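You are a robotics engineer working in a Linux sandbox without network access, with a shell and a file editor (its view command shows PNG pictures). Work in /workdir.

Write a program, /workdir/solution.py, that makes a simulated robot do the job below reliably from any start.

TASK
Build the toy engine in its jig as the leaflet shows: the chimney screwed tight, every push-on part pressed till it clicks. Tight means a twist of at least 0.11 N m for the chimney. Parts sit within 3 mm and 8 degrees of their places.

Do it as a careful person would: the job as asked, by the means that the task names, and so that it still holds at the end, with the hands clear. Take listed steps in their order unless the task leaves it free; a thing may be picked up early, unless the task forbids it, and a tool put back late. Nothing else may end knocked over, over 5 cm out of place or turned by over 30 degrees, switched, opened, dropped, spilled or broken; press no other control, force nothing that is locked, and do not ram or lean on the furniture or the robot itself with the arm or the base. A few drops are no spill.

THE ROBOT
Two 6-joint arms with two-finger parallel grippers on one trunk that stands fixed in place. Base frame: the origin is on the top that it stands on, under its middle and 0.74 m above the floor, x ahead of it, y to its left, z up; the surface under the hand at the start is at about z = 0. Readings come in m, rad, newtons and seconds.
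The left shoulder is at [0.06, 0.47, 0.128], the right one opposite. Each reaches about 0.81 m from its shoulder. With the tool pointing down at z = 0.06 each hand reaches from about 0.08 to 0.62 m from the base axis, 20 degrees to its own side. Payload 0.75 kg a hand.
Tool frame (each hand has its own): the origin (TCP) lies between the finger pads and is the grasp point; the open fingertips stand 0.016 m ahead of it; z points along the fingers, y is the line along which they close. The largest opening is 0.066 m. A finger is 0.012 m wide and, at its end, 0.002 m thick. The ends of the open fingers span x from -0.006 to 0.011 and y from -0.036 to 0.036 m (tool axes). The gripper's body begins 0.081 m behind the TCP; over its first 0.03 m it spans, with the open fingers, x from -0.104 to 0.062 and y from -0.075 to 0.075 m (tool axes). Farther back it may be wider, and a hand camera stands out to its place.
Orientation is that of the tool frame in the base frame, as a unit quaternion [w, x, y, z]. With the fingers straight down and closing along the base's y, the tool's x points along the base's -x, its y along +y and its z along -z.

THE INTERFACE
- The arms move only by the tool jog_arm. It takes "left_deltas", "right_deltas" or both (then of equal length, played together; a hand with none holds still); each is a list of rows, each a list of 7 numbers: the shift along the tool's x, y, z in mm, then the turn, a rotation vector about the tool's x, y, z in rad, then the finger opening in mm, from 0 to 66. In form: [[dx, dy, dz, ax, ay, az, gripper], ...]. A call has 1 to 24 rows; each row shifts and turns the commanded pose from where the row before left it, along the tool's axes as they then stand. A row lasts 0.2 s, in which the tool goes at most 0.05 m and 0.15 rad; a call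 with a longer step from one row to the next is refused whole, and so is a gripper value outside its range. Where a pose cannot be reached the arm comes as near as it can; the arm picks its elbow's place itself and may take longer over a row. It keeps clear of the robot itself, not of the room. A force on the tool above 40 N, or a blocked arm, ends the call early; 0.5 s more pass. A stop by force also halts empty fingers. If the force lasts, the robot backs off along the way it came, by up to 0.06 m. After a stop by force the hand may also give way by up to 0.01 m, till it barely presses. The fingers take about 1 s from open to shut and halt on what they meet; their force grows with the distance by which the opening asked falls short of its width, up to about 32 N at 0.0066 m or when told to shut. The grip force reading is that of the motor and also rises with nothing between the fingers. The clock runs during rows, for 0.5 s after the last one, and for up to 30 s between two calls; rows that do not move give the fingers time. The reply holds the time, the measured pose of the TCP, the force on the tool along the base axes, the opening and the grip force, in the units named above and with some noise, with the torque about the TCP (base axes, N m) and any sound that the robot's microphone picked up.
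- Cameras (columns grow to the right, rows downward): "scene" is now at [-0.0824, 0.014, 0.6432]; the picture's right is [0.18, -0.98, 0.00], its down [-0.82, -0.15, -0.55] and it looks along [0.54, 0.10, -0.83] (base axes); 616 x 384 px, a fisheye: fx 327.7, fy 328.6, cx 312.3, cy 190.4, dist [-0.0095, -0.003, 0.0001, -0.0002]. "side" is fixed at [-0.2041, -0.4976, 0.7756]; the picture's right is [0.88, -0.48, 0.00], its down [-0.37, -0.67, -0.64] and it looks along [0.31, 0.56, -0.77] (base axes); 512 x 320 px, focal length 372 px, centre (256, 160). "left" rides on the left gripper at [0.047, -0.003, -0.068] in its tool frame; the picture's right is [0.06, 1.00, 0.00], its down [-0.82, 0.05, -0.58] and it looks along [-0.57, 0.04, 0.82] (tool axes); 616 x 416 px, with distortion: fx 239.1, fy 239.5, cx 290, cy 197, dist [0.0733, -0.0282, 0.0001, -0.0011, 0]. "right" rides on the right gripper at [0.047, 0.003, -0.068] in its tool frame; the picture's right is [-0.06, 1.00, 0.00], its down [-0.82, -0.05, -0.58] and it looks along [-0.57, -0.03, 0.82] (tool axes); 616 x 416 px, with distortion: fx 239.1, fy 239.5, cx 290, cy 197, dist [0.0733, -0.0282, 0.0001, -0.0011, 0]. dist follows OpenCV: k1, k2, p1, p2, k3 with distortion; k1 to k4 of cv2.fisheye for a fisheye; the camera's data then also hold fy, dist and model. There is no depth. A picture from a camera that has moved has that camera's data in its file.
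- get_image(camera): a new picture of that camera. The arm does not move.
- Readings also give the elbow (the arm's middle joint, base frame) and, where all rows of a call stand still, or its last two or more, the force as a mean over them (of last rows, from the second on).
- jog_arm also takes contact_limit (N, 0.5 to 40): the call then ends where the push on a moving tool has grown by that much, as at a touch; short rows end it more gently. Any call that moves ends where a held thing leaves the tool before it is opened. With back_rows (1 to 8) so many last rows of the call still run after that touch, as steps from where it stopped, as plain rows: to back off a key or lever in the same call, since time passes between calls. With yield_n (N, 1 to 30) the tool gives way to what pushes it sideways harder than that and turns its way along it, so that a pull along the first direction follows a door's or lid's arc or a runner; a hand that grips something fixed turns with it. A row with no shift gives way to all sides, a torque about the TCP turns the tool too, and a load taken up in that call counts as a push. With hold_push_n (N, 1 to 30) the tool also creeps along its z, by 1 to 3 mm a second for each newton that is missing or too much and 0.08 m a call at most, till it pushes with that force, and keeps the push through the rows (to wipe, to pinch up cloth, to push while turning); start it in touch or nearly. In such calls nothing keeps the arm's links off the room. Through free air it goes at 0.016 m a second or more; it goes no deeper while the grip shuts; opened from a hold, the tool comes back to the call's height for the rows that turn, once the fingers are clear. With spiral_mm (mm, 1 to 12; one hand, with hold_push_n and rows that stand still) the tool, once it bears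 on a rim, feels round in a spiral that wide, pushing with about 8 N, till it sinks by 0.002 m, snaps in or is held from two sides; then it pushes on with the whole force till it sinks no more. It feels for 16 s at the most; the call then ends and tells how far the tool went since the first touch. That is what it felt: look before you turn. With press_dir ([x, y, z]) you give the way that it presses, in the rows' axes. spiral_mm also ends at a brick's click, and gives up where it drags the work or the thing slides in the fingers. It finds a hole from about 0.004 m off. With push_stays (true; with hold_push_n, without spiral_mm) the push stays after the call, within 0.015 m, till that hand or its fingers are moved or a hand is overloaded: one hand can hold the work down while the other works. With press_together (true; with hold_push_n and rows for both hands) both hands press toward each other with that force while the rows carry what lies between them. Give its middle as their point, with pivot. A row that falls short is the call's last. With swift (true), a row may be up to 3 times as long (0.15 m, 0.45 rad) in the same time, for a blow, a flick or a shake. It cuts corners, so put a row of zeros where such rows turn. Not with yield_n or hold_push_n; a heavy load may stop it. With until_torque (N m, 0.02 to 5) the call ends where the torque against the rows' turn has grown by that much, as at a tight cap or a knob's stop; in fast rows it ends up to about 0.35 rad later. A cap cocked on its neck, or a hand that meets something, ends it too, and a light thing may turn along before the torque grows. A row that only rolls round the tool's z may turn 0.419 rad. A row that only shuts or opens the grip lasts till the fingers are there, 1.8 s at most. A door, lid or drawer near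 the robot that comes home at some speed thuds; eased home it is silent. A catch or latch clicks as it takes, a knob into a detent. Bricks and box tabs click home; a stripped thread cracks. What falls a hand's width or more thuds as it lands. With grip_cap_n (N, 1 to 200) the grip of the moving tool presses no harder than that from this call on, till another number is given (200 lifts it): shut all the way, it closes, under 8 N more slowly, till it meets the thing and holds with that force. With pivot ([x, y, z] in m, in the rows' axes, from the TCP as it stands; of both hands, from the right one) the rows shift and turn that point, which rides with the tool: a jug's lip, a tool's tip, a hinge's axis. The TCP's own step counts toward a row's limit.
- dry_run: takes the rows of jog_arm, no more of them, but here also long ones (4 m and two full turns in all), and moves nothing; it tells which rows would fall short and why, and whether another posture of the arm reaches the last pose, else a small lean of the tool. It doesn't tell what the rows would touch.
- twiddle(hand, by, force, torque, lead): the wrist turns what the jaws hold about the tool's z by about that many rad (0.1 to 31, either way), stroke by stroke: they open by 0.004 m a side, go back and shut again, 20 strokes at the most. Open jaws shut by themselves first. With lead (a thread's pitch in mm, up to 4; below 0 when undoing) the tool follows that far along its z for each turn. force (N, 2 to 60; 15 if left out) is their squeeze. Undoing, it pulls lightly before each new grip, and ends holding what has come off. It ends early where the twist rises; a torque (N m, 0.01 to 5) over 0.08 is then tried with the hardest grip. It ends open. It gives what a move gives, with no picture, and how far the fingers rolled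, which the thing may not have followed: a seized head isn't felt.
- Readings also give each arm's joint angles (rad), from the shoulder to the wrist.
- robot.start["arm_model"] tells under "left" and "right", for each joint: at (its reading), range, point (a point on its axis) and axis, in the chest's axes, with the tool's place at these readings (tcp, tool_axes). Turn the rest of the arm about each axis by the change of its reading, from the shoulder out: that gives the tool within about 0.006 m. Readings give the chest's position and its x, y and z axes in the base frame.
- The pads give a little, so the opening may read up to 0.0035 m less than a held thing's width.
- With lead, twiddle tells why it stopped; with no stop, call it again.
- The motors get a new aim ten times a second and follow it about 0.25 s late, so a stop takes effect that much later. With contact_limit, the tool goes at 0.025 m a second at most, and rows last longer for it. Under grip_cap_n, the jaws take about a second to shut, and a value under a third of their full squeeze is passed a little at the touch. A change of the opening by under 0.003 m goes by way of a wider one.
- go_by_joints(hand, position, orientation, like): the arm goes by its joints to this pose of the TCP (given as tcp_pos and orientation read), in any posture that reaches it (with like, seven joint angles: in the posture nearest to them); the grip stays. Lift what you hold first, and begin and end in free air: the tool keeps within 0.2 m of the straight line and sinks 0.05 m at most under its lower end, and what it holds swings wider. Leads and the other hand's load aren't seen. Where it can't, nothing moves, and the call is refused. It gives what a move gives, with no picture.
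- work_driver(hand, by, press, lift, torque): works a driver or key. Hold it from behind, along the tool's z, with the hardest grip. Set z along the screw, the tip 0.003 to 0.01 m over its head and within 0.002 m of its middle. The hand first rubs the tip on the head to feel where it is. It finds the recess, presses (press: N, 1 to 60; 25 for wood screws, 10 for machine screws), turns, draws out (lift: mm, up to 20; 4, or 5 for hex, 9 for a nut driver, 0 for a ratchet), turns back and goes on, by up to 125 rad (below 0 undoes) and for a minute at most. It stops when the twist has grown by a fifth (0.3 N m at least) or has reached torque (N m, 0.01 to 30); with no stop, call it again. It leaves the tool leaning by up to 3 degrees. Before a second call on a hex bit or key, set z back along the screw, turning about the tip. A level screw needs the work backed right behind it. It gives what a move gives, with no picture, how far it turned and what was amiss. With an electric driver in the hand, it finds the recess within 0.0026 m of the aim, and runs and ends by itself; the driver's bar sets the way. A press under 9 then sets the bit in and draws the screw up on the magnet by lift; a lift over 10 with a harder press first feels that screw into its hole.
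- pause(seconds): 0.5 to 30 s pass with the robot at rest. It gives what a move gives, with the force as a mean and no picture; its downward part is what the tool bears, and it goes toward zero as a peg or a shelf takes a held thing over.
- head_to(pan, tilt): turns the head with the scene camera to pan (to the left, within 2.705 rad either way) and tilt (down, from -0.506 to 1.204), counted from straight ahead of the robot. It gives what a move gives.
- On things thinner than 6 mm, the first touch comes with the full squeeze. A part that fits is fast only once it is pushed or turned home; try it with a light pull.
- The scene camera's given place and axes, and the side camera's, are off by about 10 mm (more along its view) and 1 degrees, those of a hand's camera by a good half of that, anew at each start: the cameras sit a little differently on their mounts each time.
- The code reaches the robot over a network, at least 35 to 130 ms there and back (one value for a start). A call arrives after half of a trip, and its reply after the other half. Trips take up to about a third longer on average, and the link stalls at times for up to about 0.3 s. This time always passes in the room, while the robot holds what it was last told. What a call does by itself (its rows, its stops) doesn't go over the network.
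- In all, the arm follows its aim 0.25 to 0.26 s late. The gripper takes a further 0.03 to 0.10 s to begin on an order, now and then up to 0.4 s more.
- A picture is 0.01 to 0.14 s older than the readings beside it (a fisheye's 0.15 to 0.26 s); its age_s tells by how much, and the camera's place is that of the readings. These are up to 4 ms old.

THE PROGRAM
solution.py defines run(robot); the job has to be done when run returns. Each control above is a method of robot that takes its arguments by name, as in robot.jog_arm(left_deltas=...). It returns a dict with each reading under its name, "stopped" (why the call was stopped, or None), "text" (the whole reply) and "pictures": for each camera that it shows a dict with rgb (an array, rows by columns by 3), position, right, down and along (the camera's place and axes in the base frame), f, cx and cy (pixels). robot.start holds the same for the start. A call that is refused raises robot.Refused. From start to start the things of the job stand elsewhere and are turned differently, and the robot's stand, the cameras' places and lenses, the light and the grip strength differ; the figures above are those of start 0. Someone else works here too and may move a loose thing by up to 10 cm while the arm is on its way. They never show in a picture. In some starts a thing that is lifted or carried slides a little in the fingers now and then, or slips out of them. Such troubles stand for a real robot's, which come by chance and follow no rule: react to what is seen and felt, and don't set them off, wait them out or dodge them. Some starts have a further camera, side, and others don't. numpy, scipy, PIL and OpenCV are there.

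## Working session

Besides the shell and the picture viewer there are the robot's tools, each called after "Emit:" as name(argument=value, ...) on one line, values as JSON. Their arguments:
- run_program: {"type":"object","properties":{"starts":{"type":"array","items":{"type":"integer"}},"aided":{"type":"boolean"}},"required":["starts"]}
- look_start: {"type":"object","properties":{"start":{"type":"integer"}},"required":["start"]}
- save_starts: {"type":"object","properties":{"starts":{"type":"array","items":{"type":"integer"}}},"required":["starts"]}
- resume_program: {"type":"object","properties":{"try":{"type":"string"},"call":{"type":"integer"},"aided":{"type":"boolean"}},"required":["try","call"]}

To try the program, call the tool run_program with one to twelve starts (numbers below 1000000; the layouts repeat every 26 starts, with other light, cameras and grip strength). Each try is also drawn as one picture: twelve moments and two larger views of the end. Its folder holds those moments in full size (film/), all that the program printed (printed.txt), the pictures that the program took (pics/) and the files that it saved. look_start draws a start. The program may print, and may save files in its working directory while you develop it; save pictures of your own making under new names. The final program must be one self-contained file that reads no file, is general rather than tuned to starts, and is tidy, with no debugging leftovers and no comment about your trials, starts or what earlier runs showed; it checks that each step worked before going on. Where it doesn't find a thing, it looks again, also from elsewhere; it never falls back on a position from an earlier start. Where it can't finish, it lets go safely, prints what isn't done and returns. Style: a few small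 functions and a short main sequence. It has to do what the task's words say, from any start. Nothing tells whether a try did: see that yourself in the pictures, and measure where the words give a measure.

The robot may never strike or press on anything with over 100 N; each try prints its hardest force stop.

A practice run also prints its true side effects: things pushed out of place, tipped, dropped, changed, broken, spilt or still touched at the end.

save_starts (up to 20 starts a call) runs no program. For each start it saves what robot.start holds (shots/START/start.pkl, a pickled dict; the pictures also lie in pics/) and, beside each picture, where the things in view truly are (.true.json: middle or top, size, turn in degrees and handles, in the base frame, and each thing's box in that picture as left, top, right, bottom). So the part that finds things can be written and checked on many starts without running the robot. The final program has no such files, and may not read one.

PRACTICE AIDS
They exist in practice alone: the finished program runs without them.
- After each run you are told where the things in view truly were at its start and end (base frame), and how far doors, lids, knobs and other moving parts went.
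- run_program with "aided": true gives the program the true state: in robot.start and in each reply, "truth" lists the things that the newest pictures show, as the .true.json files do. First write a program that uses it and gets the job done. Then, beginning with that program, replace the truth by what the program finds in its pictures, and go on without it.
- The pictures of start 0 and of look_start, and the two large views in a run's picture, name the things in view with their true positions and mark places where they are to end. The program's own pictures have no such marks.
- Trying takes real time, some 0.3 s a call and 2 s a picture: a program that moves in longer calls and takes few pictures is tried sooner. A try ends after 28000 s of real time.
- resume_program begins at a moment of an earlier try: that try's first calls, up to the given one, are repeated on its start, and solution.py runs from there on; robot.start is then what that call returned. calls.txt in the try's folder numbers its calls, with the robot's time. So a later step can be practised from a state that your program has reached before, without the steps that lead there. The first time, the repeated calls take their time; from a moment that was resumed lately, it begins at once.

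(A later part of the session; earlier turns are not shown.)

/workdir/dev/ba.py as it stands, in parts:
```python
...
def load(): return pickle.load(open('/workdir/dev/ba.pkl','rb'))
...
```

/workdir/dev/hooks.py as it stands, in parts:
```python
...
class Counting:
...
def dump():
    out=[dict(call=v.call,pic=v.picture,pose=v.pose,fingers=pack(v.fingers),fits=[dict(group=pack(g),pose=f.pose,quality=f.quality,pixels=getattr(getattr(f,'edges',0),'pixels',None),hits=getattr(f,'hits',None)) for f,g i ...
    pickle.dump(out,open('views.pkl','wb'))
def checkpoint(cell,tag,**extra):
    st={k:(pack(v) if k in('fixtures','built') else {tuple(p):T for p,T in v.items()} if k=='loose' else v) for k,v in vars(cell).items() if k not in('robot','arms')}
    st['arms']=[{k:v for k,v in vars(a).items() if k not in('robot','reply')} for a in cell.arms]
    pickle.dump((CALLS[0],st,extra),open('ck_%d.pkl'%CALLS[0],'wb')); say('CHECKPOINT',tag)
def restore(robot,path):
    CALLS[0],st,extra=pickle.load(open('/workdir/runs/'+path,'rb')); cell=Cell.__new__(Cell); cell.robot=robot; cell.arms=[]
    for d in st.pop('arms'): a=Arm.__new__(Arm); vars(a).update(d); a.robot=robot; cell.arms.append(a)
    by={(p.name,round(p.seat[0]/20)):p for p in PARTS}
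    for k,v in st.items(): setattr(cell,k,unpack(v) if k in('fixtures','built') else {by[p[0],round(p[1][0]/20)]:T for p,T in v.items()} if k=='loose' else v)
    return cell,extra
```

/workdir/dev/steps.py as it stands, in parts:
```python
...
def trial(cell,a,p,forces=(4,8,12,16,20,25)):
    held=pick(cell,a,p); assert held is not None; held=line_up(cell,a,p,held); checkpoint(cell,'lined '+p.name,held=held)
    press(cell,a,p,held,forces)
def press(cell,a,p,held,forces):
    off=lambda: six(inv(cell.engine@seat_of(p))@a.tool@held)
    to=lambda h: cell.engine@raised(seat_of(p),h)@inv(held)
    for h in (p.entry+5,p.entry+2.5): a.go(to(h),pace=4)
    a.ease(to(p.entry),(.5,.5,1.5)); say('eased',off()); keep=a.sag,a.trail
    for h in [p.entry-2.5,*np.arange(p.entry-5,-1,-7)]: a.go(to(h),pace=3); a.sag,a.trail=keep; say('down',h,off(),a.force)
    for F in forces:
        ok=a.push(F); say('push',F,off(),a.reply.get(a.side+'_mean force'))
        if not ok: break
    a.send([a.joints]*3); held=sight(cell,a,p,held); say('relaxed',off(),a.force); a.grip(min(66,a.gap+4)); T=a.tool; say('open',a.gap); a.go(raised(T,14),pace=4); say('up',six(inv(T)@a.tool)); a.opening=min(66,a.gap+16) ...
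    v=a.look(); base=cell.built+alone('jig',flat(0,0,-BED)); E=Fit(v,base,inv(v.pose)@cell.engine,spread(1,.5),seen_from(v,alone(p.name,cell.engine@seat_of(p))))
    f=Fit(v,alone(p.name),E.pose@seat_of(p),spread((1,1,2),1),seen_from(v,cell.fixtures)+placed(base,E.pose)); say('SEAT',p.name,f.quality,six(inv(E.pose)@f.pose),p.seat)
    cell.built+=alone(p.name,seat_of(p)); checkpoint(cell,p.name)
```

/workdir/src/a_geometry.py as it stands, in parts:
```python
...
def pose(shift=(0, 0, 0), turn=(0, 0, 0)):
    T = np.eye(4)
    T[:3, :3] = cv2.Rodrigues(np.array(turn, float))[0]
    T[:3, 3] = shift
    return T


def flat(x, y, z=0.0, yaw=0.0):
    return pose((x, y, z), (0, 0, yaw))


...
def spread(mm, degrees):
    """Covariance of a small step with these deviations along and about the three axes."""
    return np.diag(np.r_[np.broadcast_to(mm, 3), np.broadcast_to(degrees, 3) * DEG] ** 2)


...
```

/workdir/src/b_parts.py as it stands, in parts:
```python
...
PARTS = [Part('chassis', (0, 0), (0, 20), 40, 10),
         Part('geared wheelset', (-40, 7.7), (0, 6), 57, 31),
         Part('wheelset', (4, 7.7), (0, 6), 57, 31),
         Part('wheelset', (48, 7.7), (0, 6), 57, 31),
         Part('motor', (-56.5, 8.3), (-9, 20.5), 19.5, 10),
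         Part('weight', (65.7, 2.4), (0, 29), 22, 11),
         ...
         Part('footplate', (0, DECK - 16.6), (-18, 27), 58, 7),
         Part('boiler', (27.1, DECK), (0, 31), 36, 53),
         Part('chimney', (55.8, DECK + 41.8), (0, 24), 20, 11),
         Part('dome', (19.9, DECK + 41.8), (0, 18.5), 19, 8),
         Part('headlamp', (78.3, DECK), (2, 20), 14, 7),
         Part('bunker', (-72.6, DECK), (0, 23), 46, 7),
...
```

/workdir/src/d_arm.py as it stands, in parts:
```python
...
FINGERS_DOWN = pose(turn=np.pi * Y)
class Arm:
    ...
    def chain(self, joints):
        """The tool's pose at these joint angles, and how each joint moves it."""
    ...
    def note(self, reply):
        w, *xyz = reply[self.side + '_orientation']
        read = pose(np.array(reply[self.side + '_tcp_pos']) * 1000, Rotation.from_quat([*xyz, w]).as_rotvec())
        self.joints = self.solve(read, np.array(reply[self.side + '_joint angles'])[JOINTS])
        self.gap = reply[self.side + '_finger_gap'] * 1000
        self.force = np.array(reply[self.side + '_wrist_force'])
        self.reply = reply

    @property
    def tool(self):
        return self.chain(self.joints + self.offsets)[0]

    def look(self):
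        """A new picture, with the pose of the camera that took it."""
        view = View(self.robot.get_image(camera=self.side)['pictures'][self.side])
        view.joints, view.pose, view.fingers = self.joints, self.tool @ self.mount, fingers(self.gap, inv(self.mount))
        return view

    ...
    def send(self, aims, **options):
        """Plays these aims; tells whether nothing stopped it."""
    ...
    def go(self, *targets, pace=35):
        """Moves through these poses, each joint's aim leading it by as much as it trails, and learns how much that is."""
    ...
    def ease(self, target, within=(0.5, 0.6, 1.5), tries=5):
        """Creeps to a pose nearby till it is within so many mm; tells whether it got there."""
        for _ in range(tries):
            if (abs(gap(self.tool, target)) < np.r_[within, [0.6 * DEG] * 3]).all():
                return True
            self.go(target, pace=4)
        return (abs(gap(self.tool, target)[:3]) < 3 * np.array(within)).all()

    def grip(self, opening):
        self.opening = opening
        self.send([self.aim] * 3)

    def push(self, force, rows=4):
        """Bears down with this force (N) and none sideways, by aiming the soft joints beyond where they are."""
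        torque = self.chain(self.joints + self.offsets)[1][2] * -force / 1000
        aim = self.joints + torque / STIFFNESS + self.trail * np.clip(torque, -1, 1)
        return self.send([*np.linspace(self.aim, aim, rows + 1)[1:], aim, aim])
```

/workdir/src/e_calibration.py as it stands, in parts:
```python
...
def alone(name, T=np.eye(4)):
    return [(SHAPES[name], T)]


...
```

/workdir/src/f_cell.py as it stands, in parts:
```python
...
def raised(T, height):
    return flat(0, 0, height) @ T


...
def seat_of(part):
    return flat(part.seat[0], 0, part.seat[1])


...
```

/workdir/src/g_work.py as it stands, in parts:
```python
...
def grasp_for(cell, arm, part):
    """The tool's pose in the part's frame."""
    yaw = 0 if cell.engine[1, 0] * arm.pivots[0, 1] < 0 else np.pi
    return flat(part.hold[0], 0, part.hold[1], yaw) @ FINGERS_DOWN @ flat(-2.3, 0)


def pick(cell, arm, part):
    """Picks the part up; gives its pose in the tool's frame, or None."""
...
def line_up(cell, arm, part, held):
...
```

```bash
cd /workdir && cat runs/024*/log.txt
```

```text
[264] eased [ 0.59 -0.    6.61 -0.07 -0.22 -0.16]
[265] down 4.5 [-0.14  0.6   5.26  0.1   0.11  0.16] [0.5 3.2 2.2]
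[266] down 2 [-0.18  0.33  1.34 -0.06 -0.05  0.15] [0.6 0.9 2.6]
[267]   >> jog_arm ['heard: snap']
[267] push 4 [-0.51  0.29 -0.3   0.02  0.02  0.14] [-0.03, 0.59, 9.1]
[268] push 8 [-0.59  0.29 -0.37  0.03  0.19  0.14] [0.48, 0.79, 14.7]
[269] push 12 [-0.59  0.29 -0.47  0.03  0.19  0.14] [0.17, 0.58, 19.66]
[270] push 16 [-0.61  0.34 -0.51  0.11  0.27  0.13] [-0.07, -0.29, 22.84]
[271] push 20 [-0.61  0.34 -0.61  0.11  0.27  0.13] [0.96, 3.9, 28.71]
[272] push 25 [-0.61  0.34 -0.91  0.11  0.26  0.13] [0.28, 0.84, 30.84]
[274] sight footplate held 0.76 [ 0.5  -0.26  0.14  0.02 -0.59 -0.04] engine 0.00 0 [1.56 1.56 1.5 ] [ 0.  0. -0.  0. -0. -0.]
[274] relaxed [-0.82  0.34 -0.45  0.04 -0.56  0.1 ] [ 0.2 -2.   3. ]
[275] open 60.9
[276] up [-0.17  0.07 -6.44 -0.02  0.48 -0.04]
[278] SEAT footplate 0.78 [-0.9  -0.37 14.97  0.01 -0.46  0.19] (0, 15.399999999999999)
[278] CHECKPOINT footplate
```

```bash
cd /workdir
cat > solution.py <<'E'
for f in ('load','hooks','steps'): exec(open('/workdir/dev/%s.py'%f).read())
def run(robot):
    robot=Counting(robot)
    try: main(robot)
    finally: dump()
def main(robot):
    cell,x=restore(robot,'024_start0/ck_278.pkl'); L,R=cell.arms
    say(list(robot.start.keys()))
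    trial(cell,R,PARTS[8],(4,8,12))
E
```

```text
(no output)
```

Emit:
resume_program(try="024_start0", call=278)

```text
start 0: the program ran to its end; ended at 461 s after 38 calls; force stops 0; side effects: none; picture: runs/025_start0/film.png
truly, at the start (base frame, m): engine chassis middle [0.041, 0.218, 0.012], turned -92.0 degrees; geared wheelset middle [0.14, 0.26, 0.026], turned -90.0 degrees; plain wheelset middle [0.14, 0.312, 0.026], turned -90.0 degrees; plain wheelset middle [0.14, 0.208, 0.026], turned -90.0 degrees; engine motor middle [0.243, 0.106, 0.008], turned -106.0 degrees; ballast weight middle [0.251, 0.272, 0.011], turned -56.0 degrees; green boiler middle [0.116, -0.173, 0.025], turned -94.0 degrees; green cell middle [0.153, 0.377, 0.007], turned -119.0 degrees; red footplate middle [0.033, -0.177, 0.035], turned -93.0 degrees; chimney middle [0.247, -0.082, 0.015], turned -101.0 degrees; yellow dome middle [0.275, -0.217, 0.009], turned -60.0 degrees; headlamp middle [0.171, -0.298, 0.009], turned -109.0 degrees; blue cab middle [0.084, -0.314, 0.022], turned -106.0 degrees; cab roof middle [0.297, -0.164, 0.007], turned -91.0 degrees; coal bunker middle [0.376, -0.173, 0.012], turned -68.0 degrees; engine leaflet middle [0.413, 0.096, 0.133], turned -89.0 degrees
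truly, at the end (base frame, m): engine chassis middle [0.164, 0.026, 0.034], turned -90.0 degrees; geared wheelset middle [0.164, 0.059, 0.03], turned -90.0 degrees; plain wheelset middle [0.164, 0.016, 0.03], turned -90.0 degrees; plain wheelset middle [0.164, -0.028, 0.03], turned -90.0 degrees; engine motor middle [0.165, 0.076, 0.038], turned -90.0 degrees; ballast weight middle [0.165, -0.047, 0.036], turned -90.0 degrees; green boiler middle [0.165, -0.008, 0.079], turned -89.0 degrees; green cell middle [0.153, 0.377, 0.007], turned -119.0 degrees; red footplate middle [0.164, 0.019, 0.072], turned -90.0 degrees; chimney middle [0.247, -0.082, 0.015], turned -101.0 degrees; yellow dome middle [0.275, -0.217, 0.009], turned -60.0 degrees; headlamp middle [0.171, -0.298, 0.009], turned -109.0 degrees; blue cab middle [0.084, -0.314, 0.022], turned -106.0 degrees; cab roof middle [0.297, -0.164, 0.007], turned -91.0 degrees; engine leaflet middle [0.413, 0.096, 0.133], turned -89.0 degrees; small parts carton middle [0.545, 0.48, 0.065], turned -84.0 degrees
```

```bash
cd /workdir && cat runs/025*/log.txt; python dev/show.py 025
```

```text
[278] ['stopped', 'text', 'clock', 'left_tcp_pos', 'left_orientation', 'left_wrist_force', 'left_torque', 'left_finger_gap', 'left_gripper_force', 'left_joint angles', 'left_elbow', 'right_tcp_pos', 'right_orientation', 'right_wrist_force', 'right_torque', 'right_finger_gap', 'right_gripper_force', 'right_joint angles', 'right_elbow', 'chest position', 'chest axes', 'head pan, tilt', 'taken', 'pictures', 'arm_model']
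[289] gripped 35.1 [-0.11 -0.3  -0.85 -0.23 -0.06  0.22] [-0.26  0.24  0.66  0.13  0.38 -0.22]
[291] sight boiler held 0.73 [ 0.16 -0.06  0.13 -0.02 -0.12 -0.03] engine 0.84 19 [1.65 0.41 1.49] [ 0.07  0.55 -0.1   0.04 -0.01  0.  ]
[291]  miss [ 1.96  1.97 -8.84  0.08  0.55 -0.08]
[295] sight boiler held 0.73 [ 0.05 -0.04  0.04 -0.01 -0.03  0.03] engine 0.86 22 [0.96 0.3  0.66] [ 0.02 -0.1  -0.01 -0.02 -0.01  0.02]
[295]  miss [ 0.12  0.15  0.69 -0.15  0.31 -0.06]
[295] CHECKPOINT lined boiler
[299] eased [-0.24  0.58 52.82  0.19  0.16  0.03]
[300] down 50.5 [-0.17 -1.49 51.87 -0.29  0.17 -0.13] [0.5 4.7 2.9]
[301] down 48 [ 0.24 -0.69 50.55 -0.13  0.17  0.03] [0.5 2.5 1.6]
[302] down 41 [ 0.44 -0.86 43.35 -0.29  0.34 -0.01] [0.2 3.9 3. ]
[303] down 34 [ 0.21 -0.88 36.93 -0.2   0.41 -0.03] [-0.7  2.8  2.2]
[304] down 27 [ 0.01 -0.95 30.44 -0.19  0.41 -0.06] [-0.2  2.   2.9]
[305] down 20 [ 0.53 -0.92 22.82 -0.18  0.57 -0.09] [0.8 2.6 3.2]
[306] down 13 [-0.19 -0.87 15.76 -0.18  0.41 -0.11] [0.7 2.  3. ]
[307] down 6 [-0.09 -0.64  8.86 -0.17  0.41 -0.14] [-0.2  1.9  2.8]
[308] push 4 [ 0.94 -0.99  6.7  -0.25  0.16 -0.15] [0.15, 0.6, 1.38]
[309] push 8 [ 1.62 -1.47  3.42 -0.42  0.17  0.  ] [2.04, 6.5, 3.76]
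[310] push 12 [ 1.22 -1.45  0.42 -0.41  0.17 -0.01] [2.92, 11.78, 13.7]
[312] sight boiler held 0.71 [ 0.09  0.01  0.11 -0.   -0.24  0.  ] engine 0.76 62 [0.37 0.21 0.41] [ 0.31 -0.72 -0.69  0.04  0.01  0.03]
[312] relaxed [ 0.8  -0.81  1.3  -0.45  0.08 -0.04] [0.3 5.4 0.5]
[313] open 38.8
[314] up [ 0.38  0.75 -9.44 -0.26  0.4   0.28]
[316] SEAT boiler 0.72 [27.26  0.38 32.66  0.12  0.45  0.5 ] (27.1, 32)
[316] CHECKPOINT boiler
280 [('boiler', 0.72)]
285 [('boiler', 0.74)]
289 [('boiler', 0.67)]
291 [('boiler', 0.73), ('chassis', 0.84)]
295 [('boiler', 0.73), ('chassis', 0.86)]
312 [('boiler', 0.71), ('chassis', 0.76)]
316 [('chassis', 0.83), ('boiler', 0.72)]
```

```bash
cd /workdir && python dev/show.py 025 295,312,316 1.1 0,616,0,416 2; grep -n "taken" -A0 runs/025*/calls.txt | head -2; python - <<'E'
import pickle
s=pickle.load(open('/workdir/shots/0/start.pkl','rb')); print(s.get('taken'))
E
```

```text
None
```

View /workdir/pics/t.png

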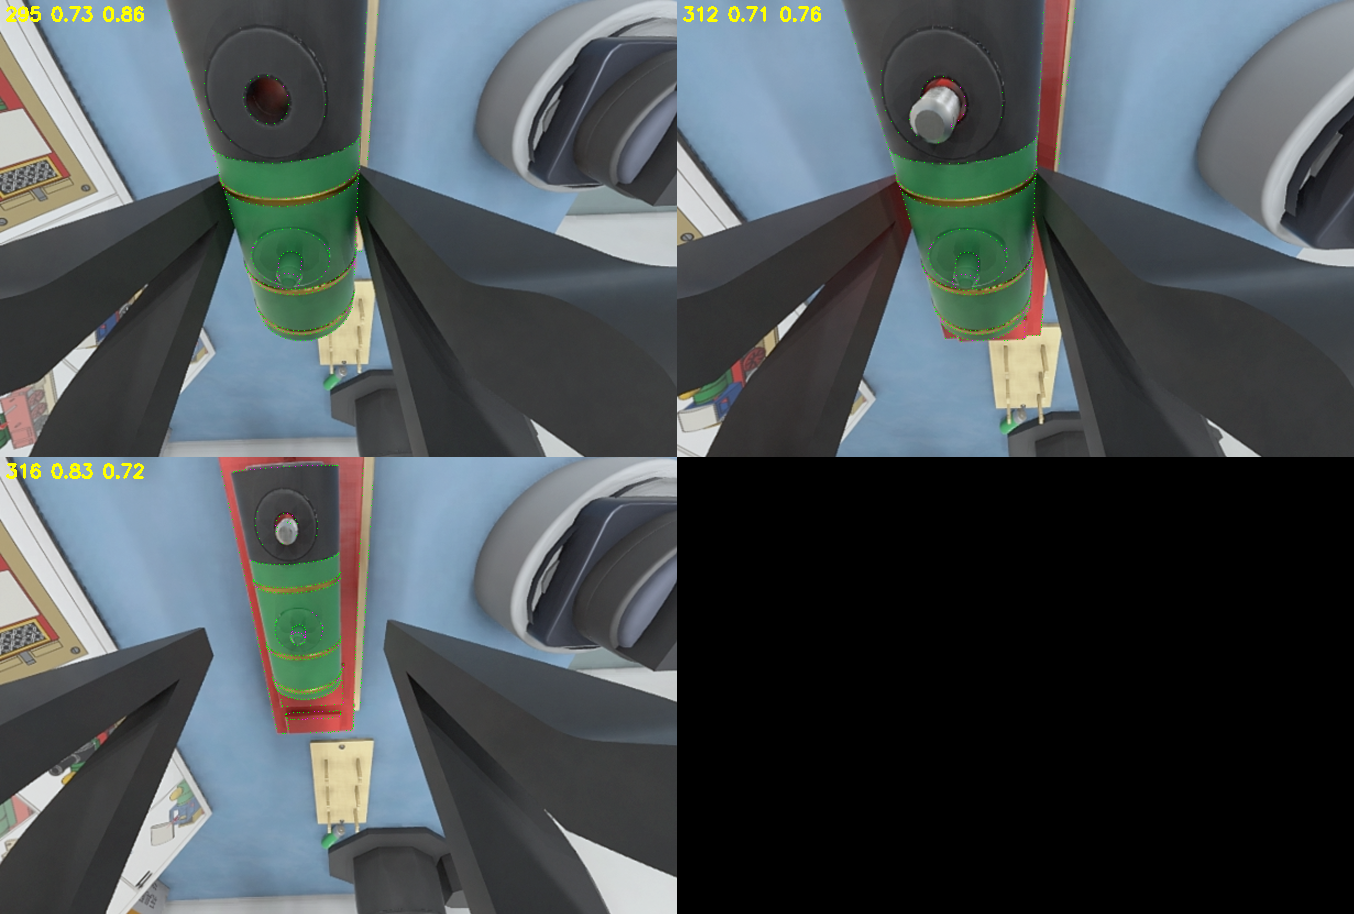

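```bash
cd /workdir && python - <<'E'
s=open('dev/steps.py').read()
s=s.replace("def press(cell,a,p,held,forces):","def press(cell,a,p,held,forces,finish=True):").replace("    a.send([a.joints]*3); held=sight","    if not finish: return\n    a.send([a.joints]*3); held=sight")
open('dev/steps.py','w').write(s)
s=open('src/g_work.py').read()
s=s.replace("@ FINGERS_DOWN @ flat(-2.3, 0)","@ FINGERS_DOWN @ flat(-2.3 * (part.name != 'chimney'), 0)")
open('src/g_work.py','w').write(s)
E
cat > solution.py <<'E'
for f in ('load','hooks','steps'): exec(open('/workdir/dev/%s.py'%f).read())
def run(robot):
    robot=Counting(robot)
    try: main(robot)
    finally: dump()
def main(robot):
    cell,x=restore(robot,'025_start0/ck_295.pkl'); L,R=cell.arms
    press(cell,R,PARTS[8],x['held'],(8,12,16,20,25))
    p=PARTS[9]; held=pick(cell,R,p); held=line_up(cell,R,p,held); checkpoint(cell,'lined',held=held)
    off=lambda: six(inv(cell.engine@seat_of(p))@R.tool@held)
    to=lambda h: cell.engine@raised(seat_of(p),h)@inv(held)
    R.ease(to(12),(.5,.5,1.5)); say(off()); keep=R.sag,R.trail
    for h in (9.5,7,4): R.go(to(h),pace=3); R.sag,R.trail=keep; say('down',h,off(),R.force)
    R.push(4); say(off(),R.force); R.look(); checkpoint(cell,'on stud',held=held)
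    for k in range(4):
        r=robot.twiddle(hand='right',by=6.3,lead=1.5,force=15,torque=0.2); R.note(r); say(off(),R.force,R.gap,r['clock'],R.joints); v=R.look()
        f=Fit(v,alone('chimney'),inv(v.pose)@cell.engine@raised(seat_of(p),4),spread((1,1,4),1),v.fingers); say(f.quality,six(inv(cell.engine@seat_of(p))@v.pose@f.pose))
E
```

```text
(no output)
```

Emit:
resume_program(try="025_start0", call=295)

```text
start 0: the program ran to its end; ended at 691 s after 51 calls; force stops 0; side effects: none; picture: runs/026_start0/film.png
truly, at the start (base frame, m): engine chassis middle [0.041, 0.218, 0.012], turned -92.0 degrees; geared wheelset middle [0.14, 0.26, 0.026], turned -90.0 degrees; plain wheelset middle [0.14, 0.312, 0.026], turned -90.0 degrees; plain wheelset middle [0.14, 0.208, 0.026], turned -90.0 degrees; engine motor middle [0.243, 0.106, 0.008], turned -106.0 degrees; ballast weight middle [0.251, 0.272, 0.011], turned -56.0 degrees; green boiler middle [0.116, -0.173, 0.025], turned -94.0 degrees; green cell middle [0.153, 0.377, 0.007], turned -119.0 degrees; red footplate middle [0.033, -0.177, 0.035], turned -93.0 degrees; chimney middle [0.247, -0.082, 0.015], turned -101.0 degrees; yellow dome middle [0.275, -0.217, 0.009], turned -60.0 degrees; headlamp middle [0.171, -0.298, 0.009], turned -109.0 degrees; blue cab middle [0.084, -0.314, 0.022], turned -106.0 degrees; cab roof middle [0.297, -0.164, 0.007], turned -91.0 degrees; coal bunker middle [0.376, -0.173, 0.012], turned -68.0 degrees; engine leaflet middle [0.413, 0.096, 0.133], turned -89.0 degrees
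truly, at the end (base frame, m): engine chassis middle [0.165, 0.027, 0.034], turned -90.0 degrees; geared wheelset middle [0.164, 0.061, 0.03], turned -90.0 degrees; plain wheelset middle [0.165, 0.017, 0.03], turned -89.0 degrees; plain wheelset middle [0.165, -0.027, 0.03], turned -90.0 degrees; green boiler middle [0.166, -0.006, 0.079], turned -90.0 degrees; green cell middle [0.153, 0.377, 0.007], turned -119.0 degrees; red footplate middle [0.165, 0.02, 0.072], turned -90.0 degrees; chimney middle [0.165, -0.036, 0.111], turned 36.0 degrees; yellow dome middle [0.275, -0.217, 0.009], turned -60.0 degrees; headlamp middle [0.171, -0.298, 0.009], turned -109.0 degrees; blue cab middle [0.084, -0.314, 0.022], turned -106.0 degrees; cab roof middle [0.297, -0.164, 0.007], turned -91.0 degrees; coal bunker middle [0.376, -0.173, 0.012], turned -68.0 degrees; engine leaflet middle [0.413, 0.096, 0.133], turned -89.0 degrees; small parts carton middle [0.545, 0.48, 0.065], turned -84.0 degrees
```

```bash
cd /workdir && grep -v "down" runs/026*/log.txt
```

```text
[297] eased [-0.32  0.43 54.16 -0.06  0.09  0.04]
[306] push 8 [-2.58  1.15 24.04  0.42  1.61 -0.27] [1.02, 3.38, 11.07]
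[307] push 12 [-2.23  1.2  22.44  0.5   1.52 -0.44] [0.3, 0.04, 12.67]
[308] push 16 [-0.03  0.13 12.29  0.33  0.55 -0.3 ] [1.43, 6.7, 7.98]
[309] push 20 [ 1.21 -0.77  0.17 -0.09 -0.33 -0.17] [2.95, 11.8, 11.67]
[310] push 25 [ 1.26 -0.73  0.07 -0.01 -0.42 -0.17] [1.71, 6.77, 30.91]
[312] sight boiler held 0.72 [ 0.47 -0.01  0.41  0.    0.14  0.05] engine 0.84 53 [0.37 0.18 0.4 ] [ 0.47  0.   -0.79 -0.01 -0.08 -0.02]
[312] relaxed [ 1.03 -0.64  1.29  0.17 -0.04 -0.1 ] [0.7 3.1 1.4]
[313] open 38.8
[314] up [-0.52  0.29 -9.05  0.06  0.57  0.12]
[316] SEAT boiler 0.73 [27.38 -0.31 32.69  0.17  0.25  0.01] (27.1, 32)
[316] CHECKPOINT boiler
[326] gripped 18.4 [ 0.98  0.13  0.39  0.11  0.28 -0.16] [ 1.05  0.25  1.72 -0.1   0.4  -0.16]
[328] sight chimney held 0.79 [ 0.02 -0.01  0.05  0.04  0.02  0.  ] engine 0.76 194 [0.16 0.24 0.48] [ 0.06 -0.32  0.45  0.    0.    0.05]
[328]  miss [  0.34   1.35 -12.37   0.08  -0.06   0.13]
[331] sight chimney held 0.81 [ 0.02  0.01  0.01  0.03 -0.01  0.  ] engine 0.76 172 [0.16 0.24 0.36] [-0.   -0.08  0.07 -0.02  0.    0.03]
[331]  miss [-0.15  0.27 -0.84  0.05 -0.13  0.2 ]
[331] CHECKPOINT lined
[333] [ 0.45  0.24 11.45  0.04 -0.02  0.28]
[337] [-0.19 -0.33  4.36 -0.02  0.05 -0.08] [ 1.5  3.6 13.4]
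[338] CHECKPOINT on stud
[339]   >> twiddle ['fingers rolled: 6.301', 'strokes: 6']
[339] [-0.73 -1.36  4.73 -0.27 -1.69  2.71] [-0.8 -3.  -1.8] 65.5 553.4 [ 1.35  0.36  1.44 -0.02  1.35 -0.24]
[340] 0.69 [-1.06 -0.21  4.12  0.13 -0.47  0.  ]
[341]   >> twiddle ['fingers rolled: 6.301', 'strokes: 5']
[341] [  0.21  -0.25   2.14   1.27  -1.69 -60.11] [-1.2 -4.  -1.2] 30.3 591.1 [ 1.36  0.36  1.45 -0.03  1.34  0.86]
[342] 0.74 [-0.54  0.06  3.2   0.02 -0.2   0.  ]
[343]   >> twiddle ['fingers rolled: 6.301', 'strokes: 4']
[343] [   0.59   -1.42    1.7     2.28   -1.67 -107.7 ] [-1.5 -6.8 -1.9] 49.3 627.8 [ 1.36  0.37  1.45 -0.02  1.34  1.69]
[344] 0.8 [ 0.2  -0.28  1.9   0.41 -0.1  -0.01]
[345]   >> twiddle ['fingers rolled: 3.334', 'strokes: 3']
[345] [   3.63    3.08    5.27    2.79   -3.12 -143.76] [1.8 5.6 0.6] 65.8 691.3 [ 1.33  0.36  1.44 -0.    1.36  2.29]
[346] 0.73 [0.38 0.11 1.35 0.17 0.06 0.01]
```

```bash
cd /workdir && grep "down" runs/026*/log.txt; tail -9 runs/026*/calls.txt | cut -c1-300; ls runs/026*
```

```text
[298] down 50.5 [-0.38  1.41 52.71  0.28  0.24 -0.13] [ 2.9  6.9 10.3]
[299] down 48 [-0.81  1.38 52.19  0.36  0.32  0.03] [0.7 2.  7.5]
[300] down 41 [-2.99  1.28 48.69  0.46  1.04  0.  ] [ 1.3  7.  11.3]
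[301] down 34 [-2.26 -0.02 38.23  0.38  0.8  -0.04] [-0.2  2.6  2.5]
[302] down 27 [-1.96  0.11 32.54  0.39  0.8   0.1 ] [0.  3.5 8.2]
[303] down 20 [-2.43  0.62 30.1   0.4   1.12 -0.07] [ 0.1 -0.1 10.7]
[304] down 13 [-3.14  1.1  27.54  0.33  1.69 -0.17] [-0.6 -1.7 15.8]
[305] down 6 [-2.97  1.26 25.22  0.42  1.77 -0.19] [-0.3 -6.7 20.1]
[334] down 9.5 [ 0.48  0.02  9.97 -0.03 -0.11 -0.05] [-0.8 -0.6  3.2]
[335] down 7 [-0.05  0.28  7.46  0.05 -0.03 -0.06] [-1.1  1.3  2.6]
[336] down 4 [-0.06 -0.47  4.48 -0.11 -0.03 -0.07] [0.  1.6 7.7]
338 493.0 s get_image
339 553.4 s twiddle
340 553.5 s get_image
341 591.1 s twiddle
342 591.1 s get_image
343 627.8 s twiddle
344 627.8 s get_image
345 691.3 s twiddle
346 691.4 s get_image
calls.txt
ck_316.pkl
ck_331.pkl
ck_338.pkl
film
film.png
log.txt
pics
printed.txt
solution.py
views.pkl
```

```bash
cd /workdir && cat > solution.py <<'E'
for f in ('load','hooks','steps'): exec(open('/workdir/dev/%s.py'%f).read())
def run(robot):
    robot=Counting(robot)
    try: main(robot)
    finally: dump()
def main(robot):
    cell,x=restore(robot,'026_start0/ck_338.pkl'); L,R=cell.arms; p=PARTS[9]; held=x['held']; CALLS[0]=345
    say(robot.start['stopped'],[l for l in robot.start['text'].split('\n') if not l.startswith(('left','chest','head'))])
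    R.note(robot.start); R.command=R.chain(R.joints)[0]; R.look()
    # feel the twist by hand
    R.grip(0); j0=R.joints.copy(); v=R.look()
    for k in range(8):
        R.note(robot.jog_arm(right_deltas=[[0,0,0,0,0,0.006,0]]+[[0,0,0,0,0,0,0]]*3)); say(k,(R.joints-j0)*1000,R.reply['right_torque'],R.reply.get('right_mean torque'))
E
```

```text
(no output)
```

Emit:
resume_program(try="026_start0", call=345)

```text
start 0: the program ran to its end; ended at 706 s after 11 calls; force stops 0; side effects: loco chimney is still touched; picture: runs/027_start0/film.png
truly, at the start (base frame, m): engine chassis middle [0.041, 0.218, 0.012], turned -92.0 degrees; geared wheelset middle [0.14, 0.26, 0.026], turned -90.0 degrees; plain wheelset middle [0.14, 0.312, 0.026], turned -90.0 degrees; plain wheelset middle [0.14, 0.208, 0.026], turned -90.0 degrees; engine motor middle [0.243, 0.106, 0.008], turned -106.0 degrees; ballast weight middle [0.251, 0.272, 0.011], turned -56.0 degrees; green boiler middle [0.116, -0.173, 0.025], turned -94.0 degrees; green cell middle [0.153, 0.377, 0.007], turned -119.0 degrees; red footplate middle [0.033, -0.177, 0.035], turned -93.0 degrees; chimney middle [0.247, -0.082, 0.015], turned -101.0 degrees; yellow dome middle [0.275, -0.217, 0.009], turned -60.0 degrees; headlamp middle [0.171, -0.298, 0.009], turned -109.0 degrees; blue cab middle [0.084, -0.314, 0.022], turned -106.0 degrees; cab roof middle [0.297, -0.164, 0.007], turned -91.0 degrees; coal bunker middle [0.376, -0.173, 0.012], turned -68.0 degrees; engine leaflet middle [0.413, 0.096, 0.133], turned -89.0 degrees
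truly, at the end (base frame, m): engine chassis middle [0.165, 0.026, 0.034], turned -90.0 degrees; geared wheelset middle [0.164, 0.059, 0.03], turned -90.0 degrees; plain wheelset middle [0.165, 0.015, 0.03], turned -90.0 degrees; plain wheelset middle [0.164, -0.029, 0.03], turned -90.0 degrees; green boiler middle [0.164, -0.007, 0.079], turned -90.0 degrees; green cell middle [0.153, 0.377, 0.007], turned -119.0 degrees; red footplate middle [0.164, 0.019, 0.072], turned -90.0 degrees; chimney middle [0.164, -0.037, 0.111], turned -89.0 degrees; yellow dome middle [0.275, -0.217, 0.009], turned -60.0 degrees; headlamp middle [0.171, -0.298, 0.009], turned -109.0 degrees; blue cab middle [0.084, -0.314, 0.022], turned -106.0 degrees; cab roof middle [0.297, -0.164, 0.007], turned -91.0 degrees; engine leaflet middle [0.413, 0.096, 0.133], turned -89.0 degrees; small parts carton middle [0.545, 0.48, 0.065], turned -84.0 degrees
```

```bash
cd /workdir && cat runs/027*/log.txt;  python dev/show.py 027 346r,348r 1.5 100,500,0,300 2
```

```text
[345] None ['clock: 692.5', 'right_tcp_pos: [0.1608, -0.0299, 0.1323]', 'right_orientation: [0.016, 0.617, 0.787, -0.002]', 'right_wrist_force: [1.3, 4.7, 1.2]', 'right_mean force: [1.06, 4.07, 1.15]', 'right_torque: [-0.2, 0.1, -0.02]', 'right_finger_gap: 0.0548', 'right_gripper_force: 0.0', 'right_joint angles: [1.358, 0.356, 0.0, 1.405, -0.028, 1.4, 2.691]', 'right_elbow: [0.0926, -0.3105, 0.3876]', 'fingers rolled: 6.283', 'strokes: 3']
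[349] 0 [-0.05 -0.34  0.52 -0.   -0.18 -0.04] [0.16, -0.13, 0.02] None
[350] 1 [-0.43  0.9  -1.38  0.89  2.26 -0.63] [0.21, -0.1, 0.11] None
[351] 2 [-0.48  0.56 -0.86  0.89  2.08 -0.67] [0.2, -0.15, 0.09] None
[352] 3 [-0.91 -1.21  1.83  1.87 -1.43  5.97] [-0.25, -0.08, 0.06] None
[353] 4 [-0.94 -1.13  1.69  1.93 -1.26 14.36] [-0.21, -0.01, 0.08] None
[354] 5 [-0.95 -1.03  1.88  1.95 -1.5  17.17] [-0.23, -0.07, 0.09] None
[355] 6 [-0.99 -1.    1.5   2.04 -1.01 27.09] [0.27, -0.14, 0.11] None
[356] 7 [-0.99 -1.07  1.26  2.05 -0.71 27.09] [0.25, -0.14, 0.05] None
```

View /workdir/pics/t.png

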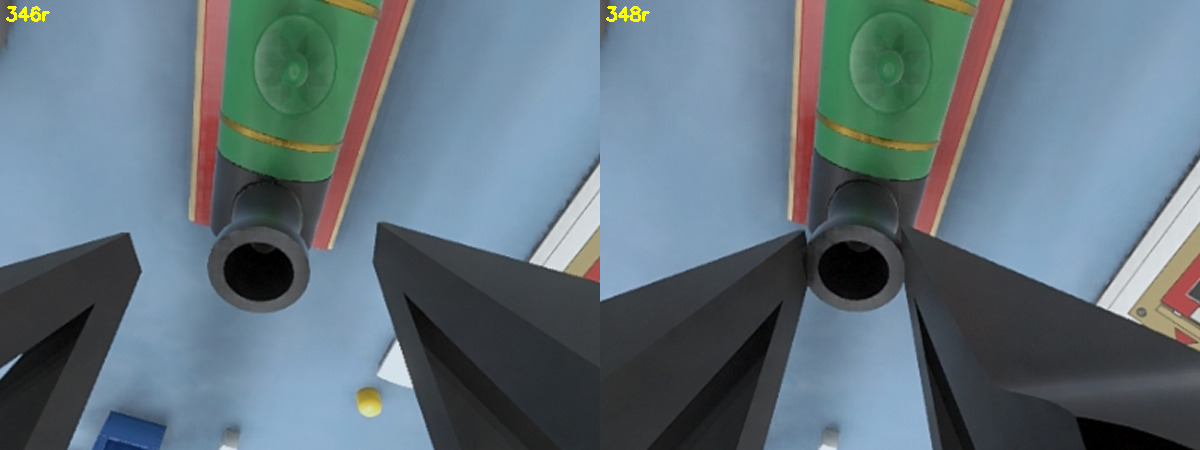

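```bash
cd /workdir && cat > solution.py <<'E'
for f in ('load','hooks','steps'): exec(open('/workdir/dev/%s.py'%f).read())
def run(robot):
    robot=Counting(robot)
    try: main(robot)
    finally: dump()
def main(robot):
    cell,x=restore(robot,'026_start0/ck_338.pkl'); L,R=cell.arms; p=PARTS[9]; held=x['held']; CALLS[0]=345
    R.note(robot.start); say(six(inv(cell.engine@seat_of(p))@R.tool@held))
    for stroke in range(3):
        robot.jog_arm(right_deltas=[[0,0,0,0,0,0,50]]*2); R.note(robot.jog_arm(right_deltas=[[0,0,0,0,0,-0.2,50]]*12+[[0,0,0,0,0,0,50]]*2))
        R.note(robot.jog_arm(right_deltas=[[0,0,0,0,0,0,0]]*4)); j0=R.joints.copy(); o=[]
        for k in range(1,21):
            R.note(robot.jog_arm(right_deltas=[[0,0,0,0,0,0.04,0]]*3+[[0,0,0,0,0,0,0]]*1)); o.append('%d/%.2f'%(120*k-(R.joints-j0)[5]*1000,R.reply['right_torque'][2]))
            if R.reply['stopped']: say(R.reply['stopped'])
        say(R.gap,' '.join(o))
    robot.jog_arm(right_deltas=[[0,0,0,0,0,0,50]]*2); R.look()
E
```

```text
(no output)
```

Emit:
resume_program(try="026_start0", call=345)

```text
start 0: the program ran to its end; ended at 797 s after 71 calls; force stops 0; side effects: loco chimney is still touched; picture: runs/028_start0/film.png
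truly, at the start (base frame, m): engine chassis middle [0.041, 0.218, 0.012], turned -92.0 degrees; geared wheelset middle [0.14, 0.26, 0.026], turned -90.0 degrees; plain wheelset middle [0.14, 0.312, 0.026], turned -90.0 degrees; plain wheelset middle [0.14, 0.208, 0.026], turned -90.0 degrees; engine motor middle [0.243, 0.106, 0.008], turned -106.0 degrees; ballast weight middle [0.251, 0.272, 0.011], turned -56.0 degrees; green boiler middle [0.116, -0.173, 0.025], turned -94.0 degrees; green cell middle [0.153, 0.377, 0.007], turned -119.0 degrees; red footplate middle [0.033, -0.177, 0.035], turned -93.0 degrees; chimney middle [0.247, -0.082, 0.015], turned -101.0 degrees; yellow dome middle [0.275, -0.217, 0.009], turned -60.0 degrees; headlamp middle [0.171, -0.298, 0.009], turned -109.0 degrees; blue cab middle [0.084, -0.314, 0.022], turned -106.0 degrees; cab roof middle [0.297, -0.164, 0.007], turned -91.0 degrees; coal bunker middle [0.376, -0.173, 0.012], turned -68.0 degrees; engine leaflet middle [0.413, 0.096, 0.133], turned -89.0 degrees
truly, at the end (base frame, m): engine chassis middle [0.167, 0.026, 0.038], turned -90.0 degrees; geared wheelset middle [0.167, 0.06, 0.034], turned -93.0 degrees; plain wheelset middle [0.168, 0.015, 0.034], turned -86.0 degrees; plain wheelset middle [0.167, -0.029, 0.034], turned -87.0 degrees; green boiler middle [0.177, -0.007, 0.082], turned -90.0 degrees; green cell middle [0.153, 0.377, 0.007], turned -119.0 degrees; red footplate middle [0.176, 0.02, 0.075], turned -90.0 degrees; chimney middle [0.184, -0.036, 0.113], turned -131.0 degrees; yellow dome middle [0.275, -0.217, 0.009], turned -60.0 degrees; headlamp middle [0.171, -0.298, 0.009], turned -109.0 degrees; blue cab middle [0.084, -0.314, 0.022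], turned -106.0 degrees; cab roof middle [0.297, -0.164, 0.007], turned -91.0 degrees; engine leaflet middle [0.413, 0.096, 0.133], turned -89.0 degrees; small parts carton middle [0.545, 0.48, 0.065], turned -84.0 degrees
```

```bash
cd /workdir && cat runs/028*/log.txt
```

```text
[345] [   1.95   -2.49   17.85    4.26   -1.09 -165.15]
[359]   >> jog_arm ['stopped in row 4 (right hand): the held thing left the tool; the commanded pose is now the measured one']
[359] stopped in row 4 (right hand): the held thing left the tool; the commanded pose is now the measured one
[368] 0.0 11/0.08 13/0.13 25/0.20 31/0.25 36/0.31 45/0.37 46/0.37 26/0.17 35/0.27 19/0.11 7/0.02 13/0.06 8/0.01 9/0.02 13/-0.01 13/-0.02 12/0.01 13/0.04 12/-0.01 6/-0.02
[382]   >> jog_arm ['stopped in row 3 (right hand): the held thing left the tool; the commanded pose is now the measured one']
[382] stopped in row 3 (right hand): the held thing left the tool; the commanded pose is now the measured one
[391] 0.2 46/0.37 36/0.24 37/0.22 51/0.38 48/0.31 35/0.26 45/0.33 50/0.35 32/0.22 37/0.31 78/0.01 83/0.02 84/-0.01 84/0.04 86/0.00 80/0.06 81/0.02 78/-0.01 82/-0.03 80/-0.02
[409]   >> jog_arm ['stopped in row 4 (right hand): the held thing left the tool; the commanded pose is now the measured one']
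[409] stopped in row 4 (right hand): the held thing left the tool; the commanded pose is now the measured one
[414] 0.0 37/0.30 52/0.47 37/0.32 31/0.20 46/0.37 50/0.33 39/0.25 44/0.30 45/0.39 43/0.32 36/0.24 20/0.09 29/0.21 16/0.07 13/0.00 13/-0.02 20/0.01 18/0.01 18/-0.02 13/0.03
```

```bash
cd /workdir
python - <<'E'
s=open('/workdir/src/d_arm.py').read()
s=s.replace("""        self.reply = reply
""","""        self.twist = -read[:3, 2] @ reply[self.side + '_torque']
        self.reply = reply
""")
open('/workdir/src/d_arm.py','w').write(s)
E
cat >> src/g_work.py <<'E'


def screw_down(cell, arm, part, held):
    """Turns the chimney that stands on its stud, stroke by stroke, till it is tight; tells whether it is."""
    roll = np.eye(6)[5]
    x, y, z = (arm.tool @ held)[:3, 3]
    heading = 60 * DEG - np.sign(arm.pivots[0, 1]) * 45 * DEG
    for stroke in range(16):
        arm.grip(40)
        start = flat(x, y, z + part.hold[1] - 0.3 * stroke, heading) @ FINGERS_DOWN
        arm.go(start)
        arm.ease(start, (0.7, 0.7, 2))
        arm.grip(0)
        a = gap(start, arm.tool)
        arm.push(4)
        b = gap(start, arm.tool)
        aim = arm.aim
        free = arm.send([aim + roll * angle for angle in np.arange(0.06, 2.1, 0.06)], until_torque=0.12)
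        say(stroke, free, arm.gap, a[:3], b[:3], gap(start, arm.tool)[:3], arm.force, arm.twist, arm.sag * 1000)
        if not free:
            twists = []
            for _ in range(25):
                arm.send([arm.aim + 0.03 * roll] * 2)
                twists.append(arm.twist)
                if len(twists) > 1 and min(twists[-2:]) > 0.22:
                    say(np.array(twists))
                    return True
            say(np.array(twists))
    return False
E
cat > solution.py <<'E'
for f in ('load','hooks','steps'): exec(open('/workdir/dev/%s.py'%f).read())
def run(robot):
    robot=Counting(robot)
    try: main(robot)
    finally: dump()
def main(robot):
    cell,x=restore(robot,'026_start0/ck_338.pkl'); L,R=cell.arms; p=PARTS[9]; held=x['held']
    assert screw_down(cell,R,p,held); R.send([R.joints]*2); R.grip(40); R.go(raised(R.tool,40)); cell.built+=alone(p.name,seat_of(p)); checkpoint(cell,'chimney')
    trial(cell,R,PARTS[10],(4,8,12))
E
```

```text
(no output)
```

Emit:
resume_program(try="026_start0", call=338)

```text
start 0: the program ran to its end; ended at 811 s after 145 calls; force stops 0; side effects: none; picture: runs/029_start0/film.png
truly, at the start (base frame, m): engine chassis middle [0.041, 0.218, 0.012], turned -92.0 degrees; geared wheelset middle [0.14, 0.26, 0.026], turned -90.0 degrees; plain wheelset middle [0.14, 0.312, 0.026], turned -90.0 degrees; plain wheelset middle [0.14, 0.208, 0.026], turned -90.0 degrees; engine motor middle [0.243, 0.106, 0.008], turned -106.0 degrees; ballast weight middle [0.251, 0.272, 0.011], turned -56.0 degrees; green boiler middle [0.116, -0.173, 0.025], turned -94.0 degrees; green cell middle [0.153, 0.377, 0.007], turned -119.0 degrees; red footplate middle [0.033, -0.177, 0.035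], turned -93.0 degrees; chimney middle [0.247, -0.082, 0.015], turned -101.0 degrees; yellow dome middle [0.275, -0.217, 0.009], turned -60.0 degrees; headlamp middle [0.171, -0.298, 0.009], turned -109.0 degrees; blue cab middle [0.084, -0.314, 0.022], turned -106.0 degrees; cab roof middle [0.297, -0.164, 0.007], turned -91.0 degrees; coal bunker middle [0.376, -0.173, 0.012], turned -68.0 degrees; engine leaflet middle [0.413, 0.096, 0.133], turned -89.0 degrees
truly, at the end (base frame, m): engine chassis middle [0.165, 0.026, 0.034], turned -90.0 degrees; geared wheelset middle [0.164, 0.059, 0.03], turned -90.0 degrees; plain wheelset middle [0.165, 0.015, 0.03], turned -89.0 degrees; plain wheelset middle [0.165, -0.028, 0.03], turned -90.0 degrees; green boiler middle [0.165, -0.008, 0.079], turned -90.0 degrees; green cell middle [0.153, 0.377, 0.007], turned -119.0 degrees; red footplate middle [0.165, 0.019, 0.072], turned -90.0 degrees; chimney middle [0.165, -0.037, 0.11], turned -123.0 degrees; yellow dome middle [0.165, -0.001, 0.105], turned -106.0 degrees; headlamp middle [0.171, -0.298, 0.009], turned -109.0 degrees; blue cab middle [0.084, -0.314, 0.022], turned -106.0 degrees; cab roof middle [0.297, -0.164, 0.007], turned -91.0 degrees; engine leaflet middle [0.413, 0.096, 0.133], turned -89.0 degrees; small parts carton middle [0.545, 0.48, 0.065], turned -84.0 degrees
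```

```bash
cd /workdir && cat runs/029*/log.txt
```

```text
[345] 0 True 18.3 [-0.19 -0.32 -0.39] [-0.5  -0.61 -0.89] [ 0.48 -1.11 -1.17] [1.6 2.5 9.7] 0.04 [ 2.32 10.93 12.63 -2.17 -9.49 -0.29]
[351] 1 True 18.5 [-0.38 -0.32 -1.12] [-0.38 -0.42 -1.33] [ 0.39 -0.8  -1.58] [-0.8 -1.9  6.3] -0.02 [  2.32  11.36  15.64  -1.47 -10.96   1.74]
[358] 2 True 18.3 [-0.19 -0.3  -1.4 ] [-0.09 -0.61 -1.61] [ 0.39 -0.79 -1.88] [-0.1 -3.2  5.5] 0.03 [  2.26  11.41  13.74  -0.71 -11.3    4.35]
[368] 3 True 18.2 [ 0.42 -0.02 -0.91] [ 0.32 -0.22 -1.12] [ 0.99 -1.21 -1.62] [-0.1  1.4  7.6] 0.02 [ 0.16 18.63  5.33  2.96 -2.41  3.51]
[374] 4 True 18.3 [ 0.51 -1.33 -0.72] [ 0.5  -1.32 -0.92] [-0.48 -0.72 -1.09] [-0.4 -1.5  6.3] 0.02 [-0.88  8.88 15.79  3.3  -9.3   3.43]
[383] 5 True 18.6 [-0.27  0.18  0.37] [-0.27  0.08  0.26] [ 1.11 -0.63  0.15] [1.  1.8 7. ] 0.01 [-0.88 16.67 12.53  5.59 -8.65  2.71]
[389] 6 True 19.3 [-0.18  0.18  1.77] [-0.18  0.28  1.57] [ 0.22 -0.33  1.24] [-0.5 -1.   3. ] 0.02 [-0.88 15.65 11.48  5.23 -8.65  4.2 ]
[395] 7 True 19.1 [-0.28  0.59  1.36] [-0.18  0.49  1.16] [0.89 0.01 0.7 ] [ 1.3  1.2 14.9] 0.01 [ -0.57   5.8   11.62   5.23 -11.4    5.45]
[406] 8 True 18.6 [0.54 0.67 0.44] [0.35 0.67 0.24] [ 0.55 -0.04  0.02] [0.8 3.  6.8] 0.02 [-2.41 23.23 10.53  8.11 -9.89  7.57]
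[412] 9 True 18.6 [0.23 0.28 0.74] [0.23 0.18 0.54] [ 0.13 -0.22  0.05] [-1.3 -3.5  6.8] 0.02 [ -2.41   9.96  19.09   9.99 -17.82   9.61]
[418] 10 True 18.5 [-0.18 -0.01 -0.19] [-0.08 -0.11 -0.29] [-0.28 -0.2  -0.67] [ 1.  -2.5  5.4] 0.03 [ -2.41  11.49  17.34   9.99 -15.21  12.27]
[424] 11 True 18.3 [ 0.54 -0.23 -1.03] [ 0.54 -0.33 -1.23] [-0.17 -0.61 -1.8 ] [-1.4 -5.6  3.4] 0.01 [ -2.22  12.67  18.51   7.36 -17.89  12.32]
[429]   >> jog_arm ['stopped in row 20 (right hand): the torque grew by the amount asked; the commanded pose is now the measured one']
[429] 12 False 18.8 [-0.47  0.61  0.58] [-0.58  0.22  0.29] [ 0.51 -0.19  0.09] [-0.3 -0.7  1. ] -0.15 [ -2.22  12.67  19.03  10.87 -19.67  13.66]
[436] [0.06 0.15 0.18 0.2  0.18 0.25 0.25]
[439] CHECKPOINT chimney
[449] gripped 17.8 [-0.37  0.56  0.25 -0.09 -0.    0.13] [-0.74  0.55  1.2   0.14 -0.01  0.31]
[451] sight dome held 0.58 [ 0.38  0.03  0.   -0.    0.    0.  ] engine 0.75 137 [0.31 0.17 0.38] [-0.29 -0.11 -0.14 -0.03 -0.07  0.13]
[451]  miss [  2.36   3.47 -12.07   0.7    0.06   0.42]
[457] sight dome held 0.55 [ 0.04  0.02  0.01  0.   -0.    0.  ] engine 0.71 112 [0.34 0.18 0.32] [-0.12 -0.24 -0.05 -0.04 -0.01  0.04]
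[457]  miss [ 0.95 -0.38  1.07  0.07  0.18  0.16]
[463] sight dome held 0.60 [ 0.09  0.05  0.   -0.    0.    0.  ] engine 0.71 132 [0.34 0.16 0.31] [-0.24  0.42  0.14  0.07  0.   -0.01]
[463]  miss [-0.25  0.77  1.76 -0.4   0.09  0.15]
[468] sight dome held 0.56 [ 0.07  0.03  0.   -0.    0.    0.  ] engine 0.73 136 [0.32 0.15 0.32] [ 0.2   0.05 -0.09  0.07 -0.03  0.01]
[468]  miss [-0.1  -0.34  0.74  0.02 -0.09 -0.16]
[468] CHECKPOINT lined dome
[472] eased [ 0.35  0.48  7.73  0.11  0.17 -0.02]
[473] down 5.5 [ 0.25  0.48  7.63  0.11  0.17 -0.02] [-2.  -7.1 -0.5]
[474] down 3 [-0.04  0.27  4.36  0.03  0.09 -0.03] [-0.8 -4.1 -0.7]
[475] push 4 [ 0.89  0.3   1.25 -0.15 -0.39 -0.03] [-0.41, -2.33, 0.62]
[476]   >> jog_arm ['heard: snap']
[476] push 8 [ 0.25  0.18 -0.39  0.02 -0.24 -0.04] [0.68, 4.21, 7.17]
[477] push 12 [ 0.25  0.17 -0.49  0.02 -0.24 -0.21] [0.03, -0.16, 14.93]
[479] sight dome held 0.58 [ 0.09  0.    0.04 -0.   -0.03  0.  ] engine 0.70 123 [0.34 0.16 0.33] [ 0.28 -0.27 -0.05 -0.02 -0.01 -0.01]
[479] relaxed [-0.04  0.23 -0.21  0.04 -0.26 -0.2 ] [ 0.5  2.6 -1.6]
[480] open 21.4
[481] up [  0.38   0.13 -10.75  -0.18   0.48  -0.06]
[483] SEAT dome 0.72 [20.09  0.07 74.19 -0.01 -0.03  0.  ] (19.9, 73.8)
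[483] CHECKPOINT dome
```

```bash
cd /workdir && sed -i "s/(78.3, DECK), (2, 20)/(78.3, DECK), (4.5, 20)/; s/(27.1, DECK), (0, 31)/(27.1, DECK), (21, 31)/" src/b_parts.py && cat > solution.py <<'E'
for f in ('load','hooks','steps'): exec(open('/workdir/dev/%s.py'%f).read())
def run(robot):
    robot=Counting(robot)
    try: main(robot)
    finally: dump()
def main(robot):
    cell,x=restore(robot,'029_start0/ck_483.pkl'); L,R=cell.arms
    for p in PARTS[11:]: trial(cell,R,p,(4,8,12))
E
```

```text
(no output)
```

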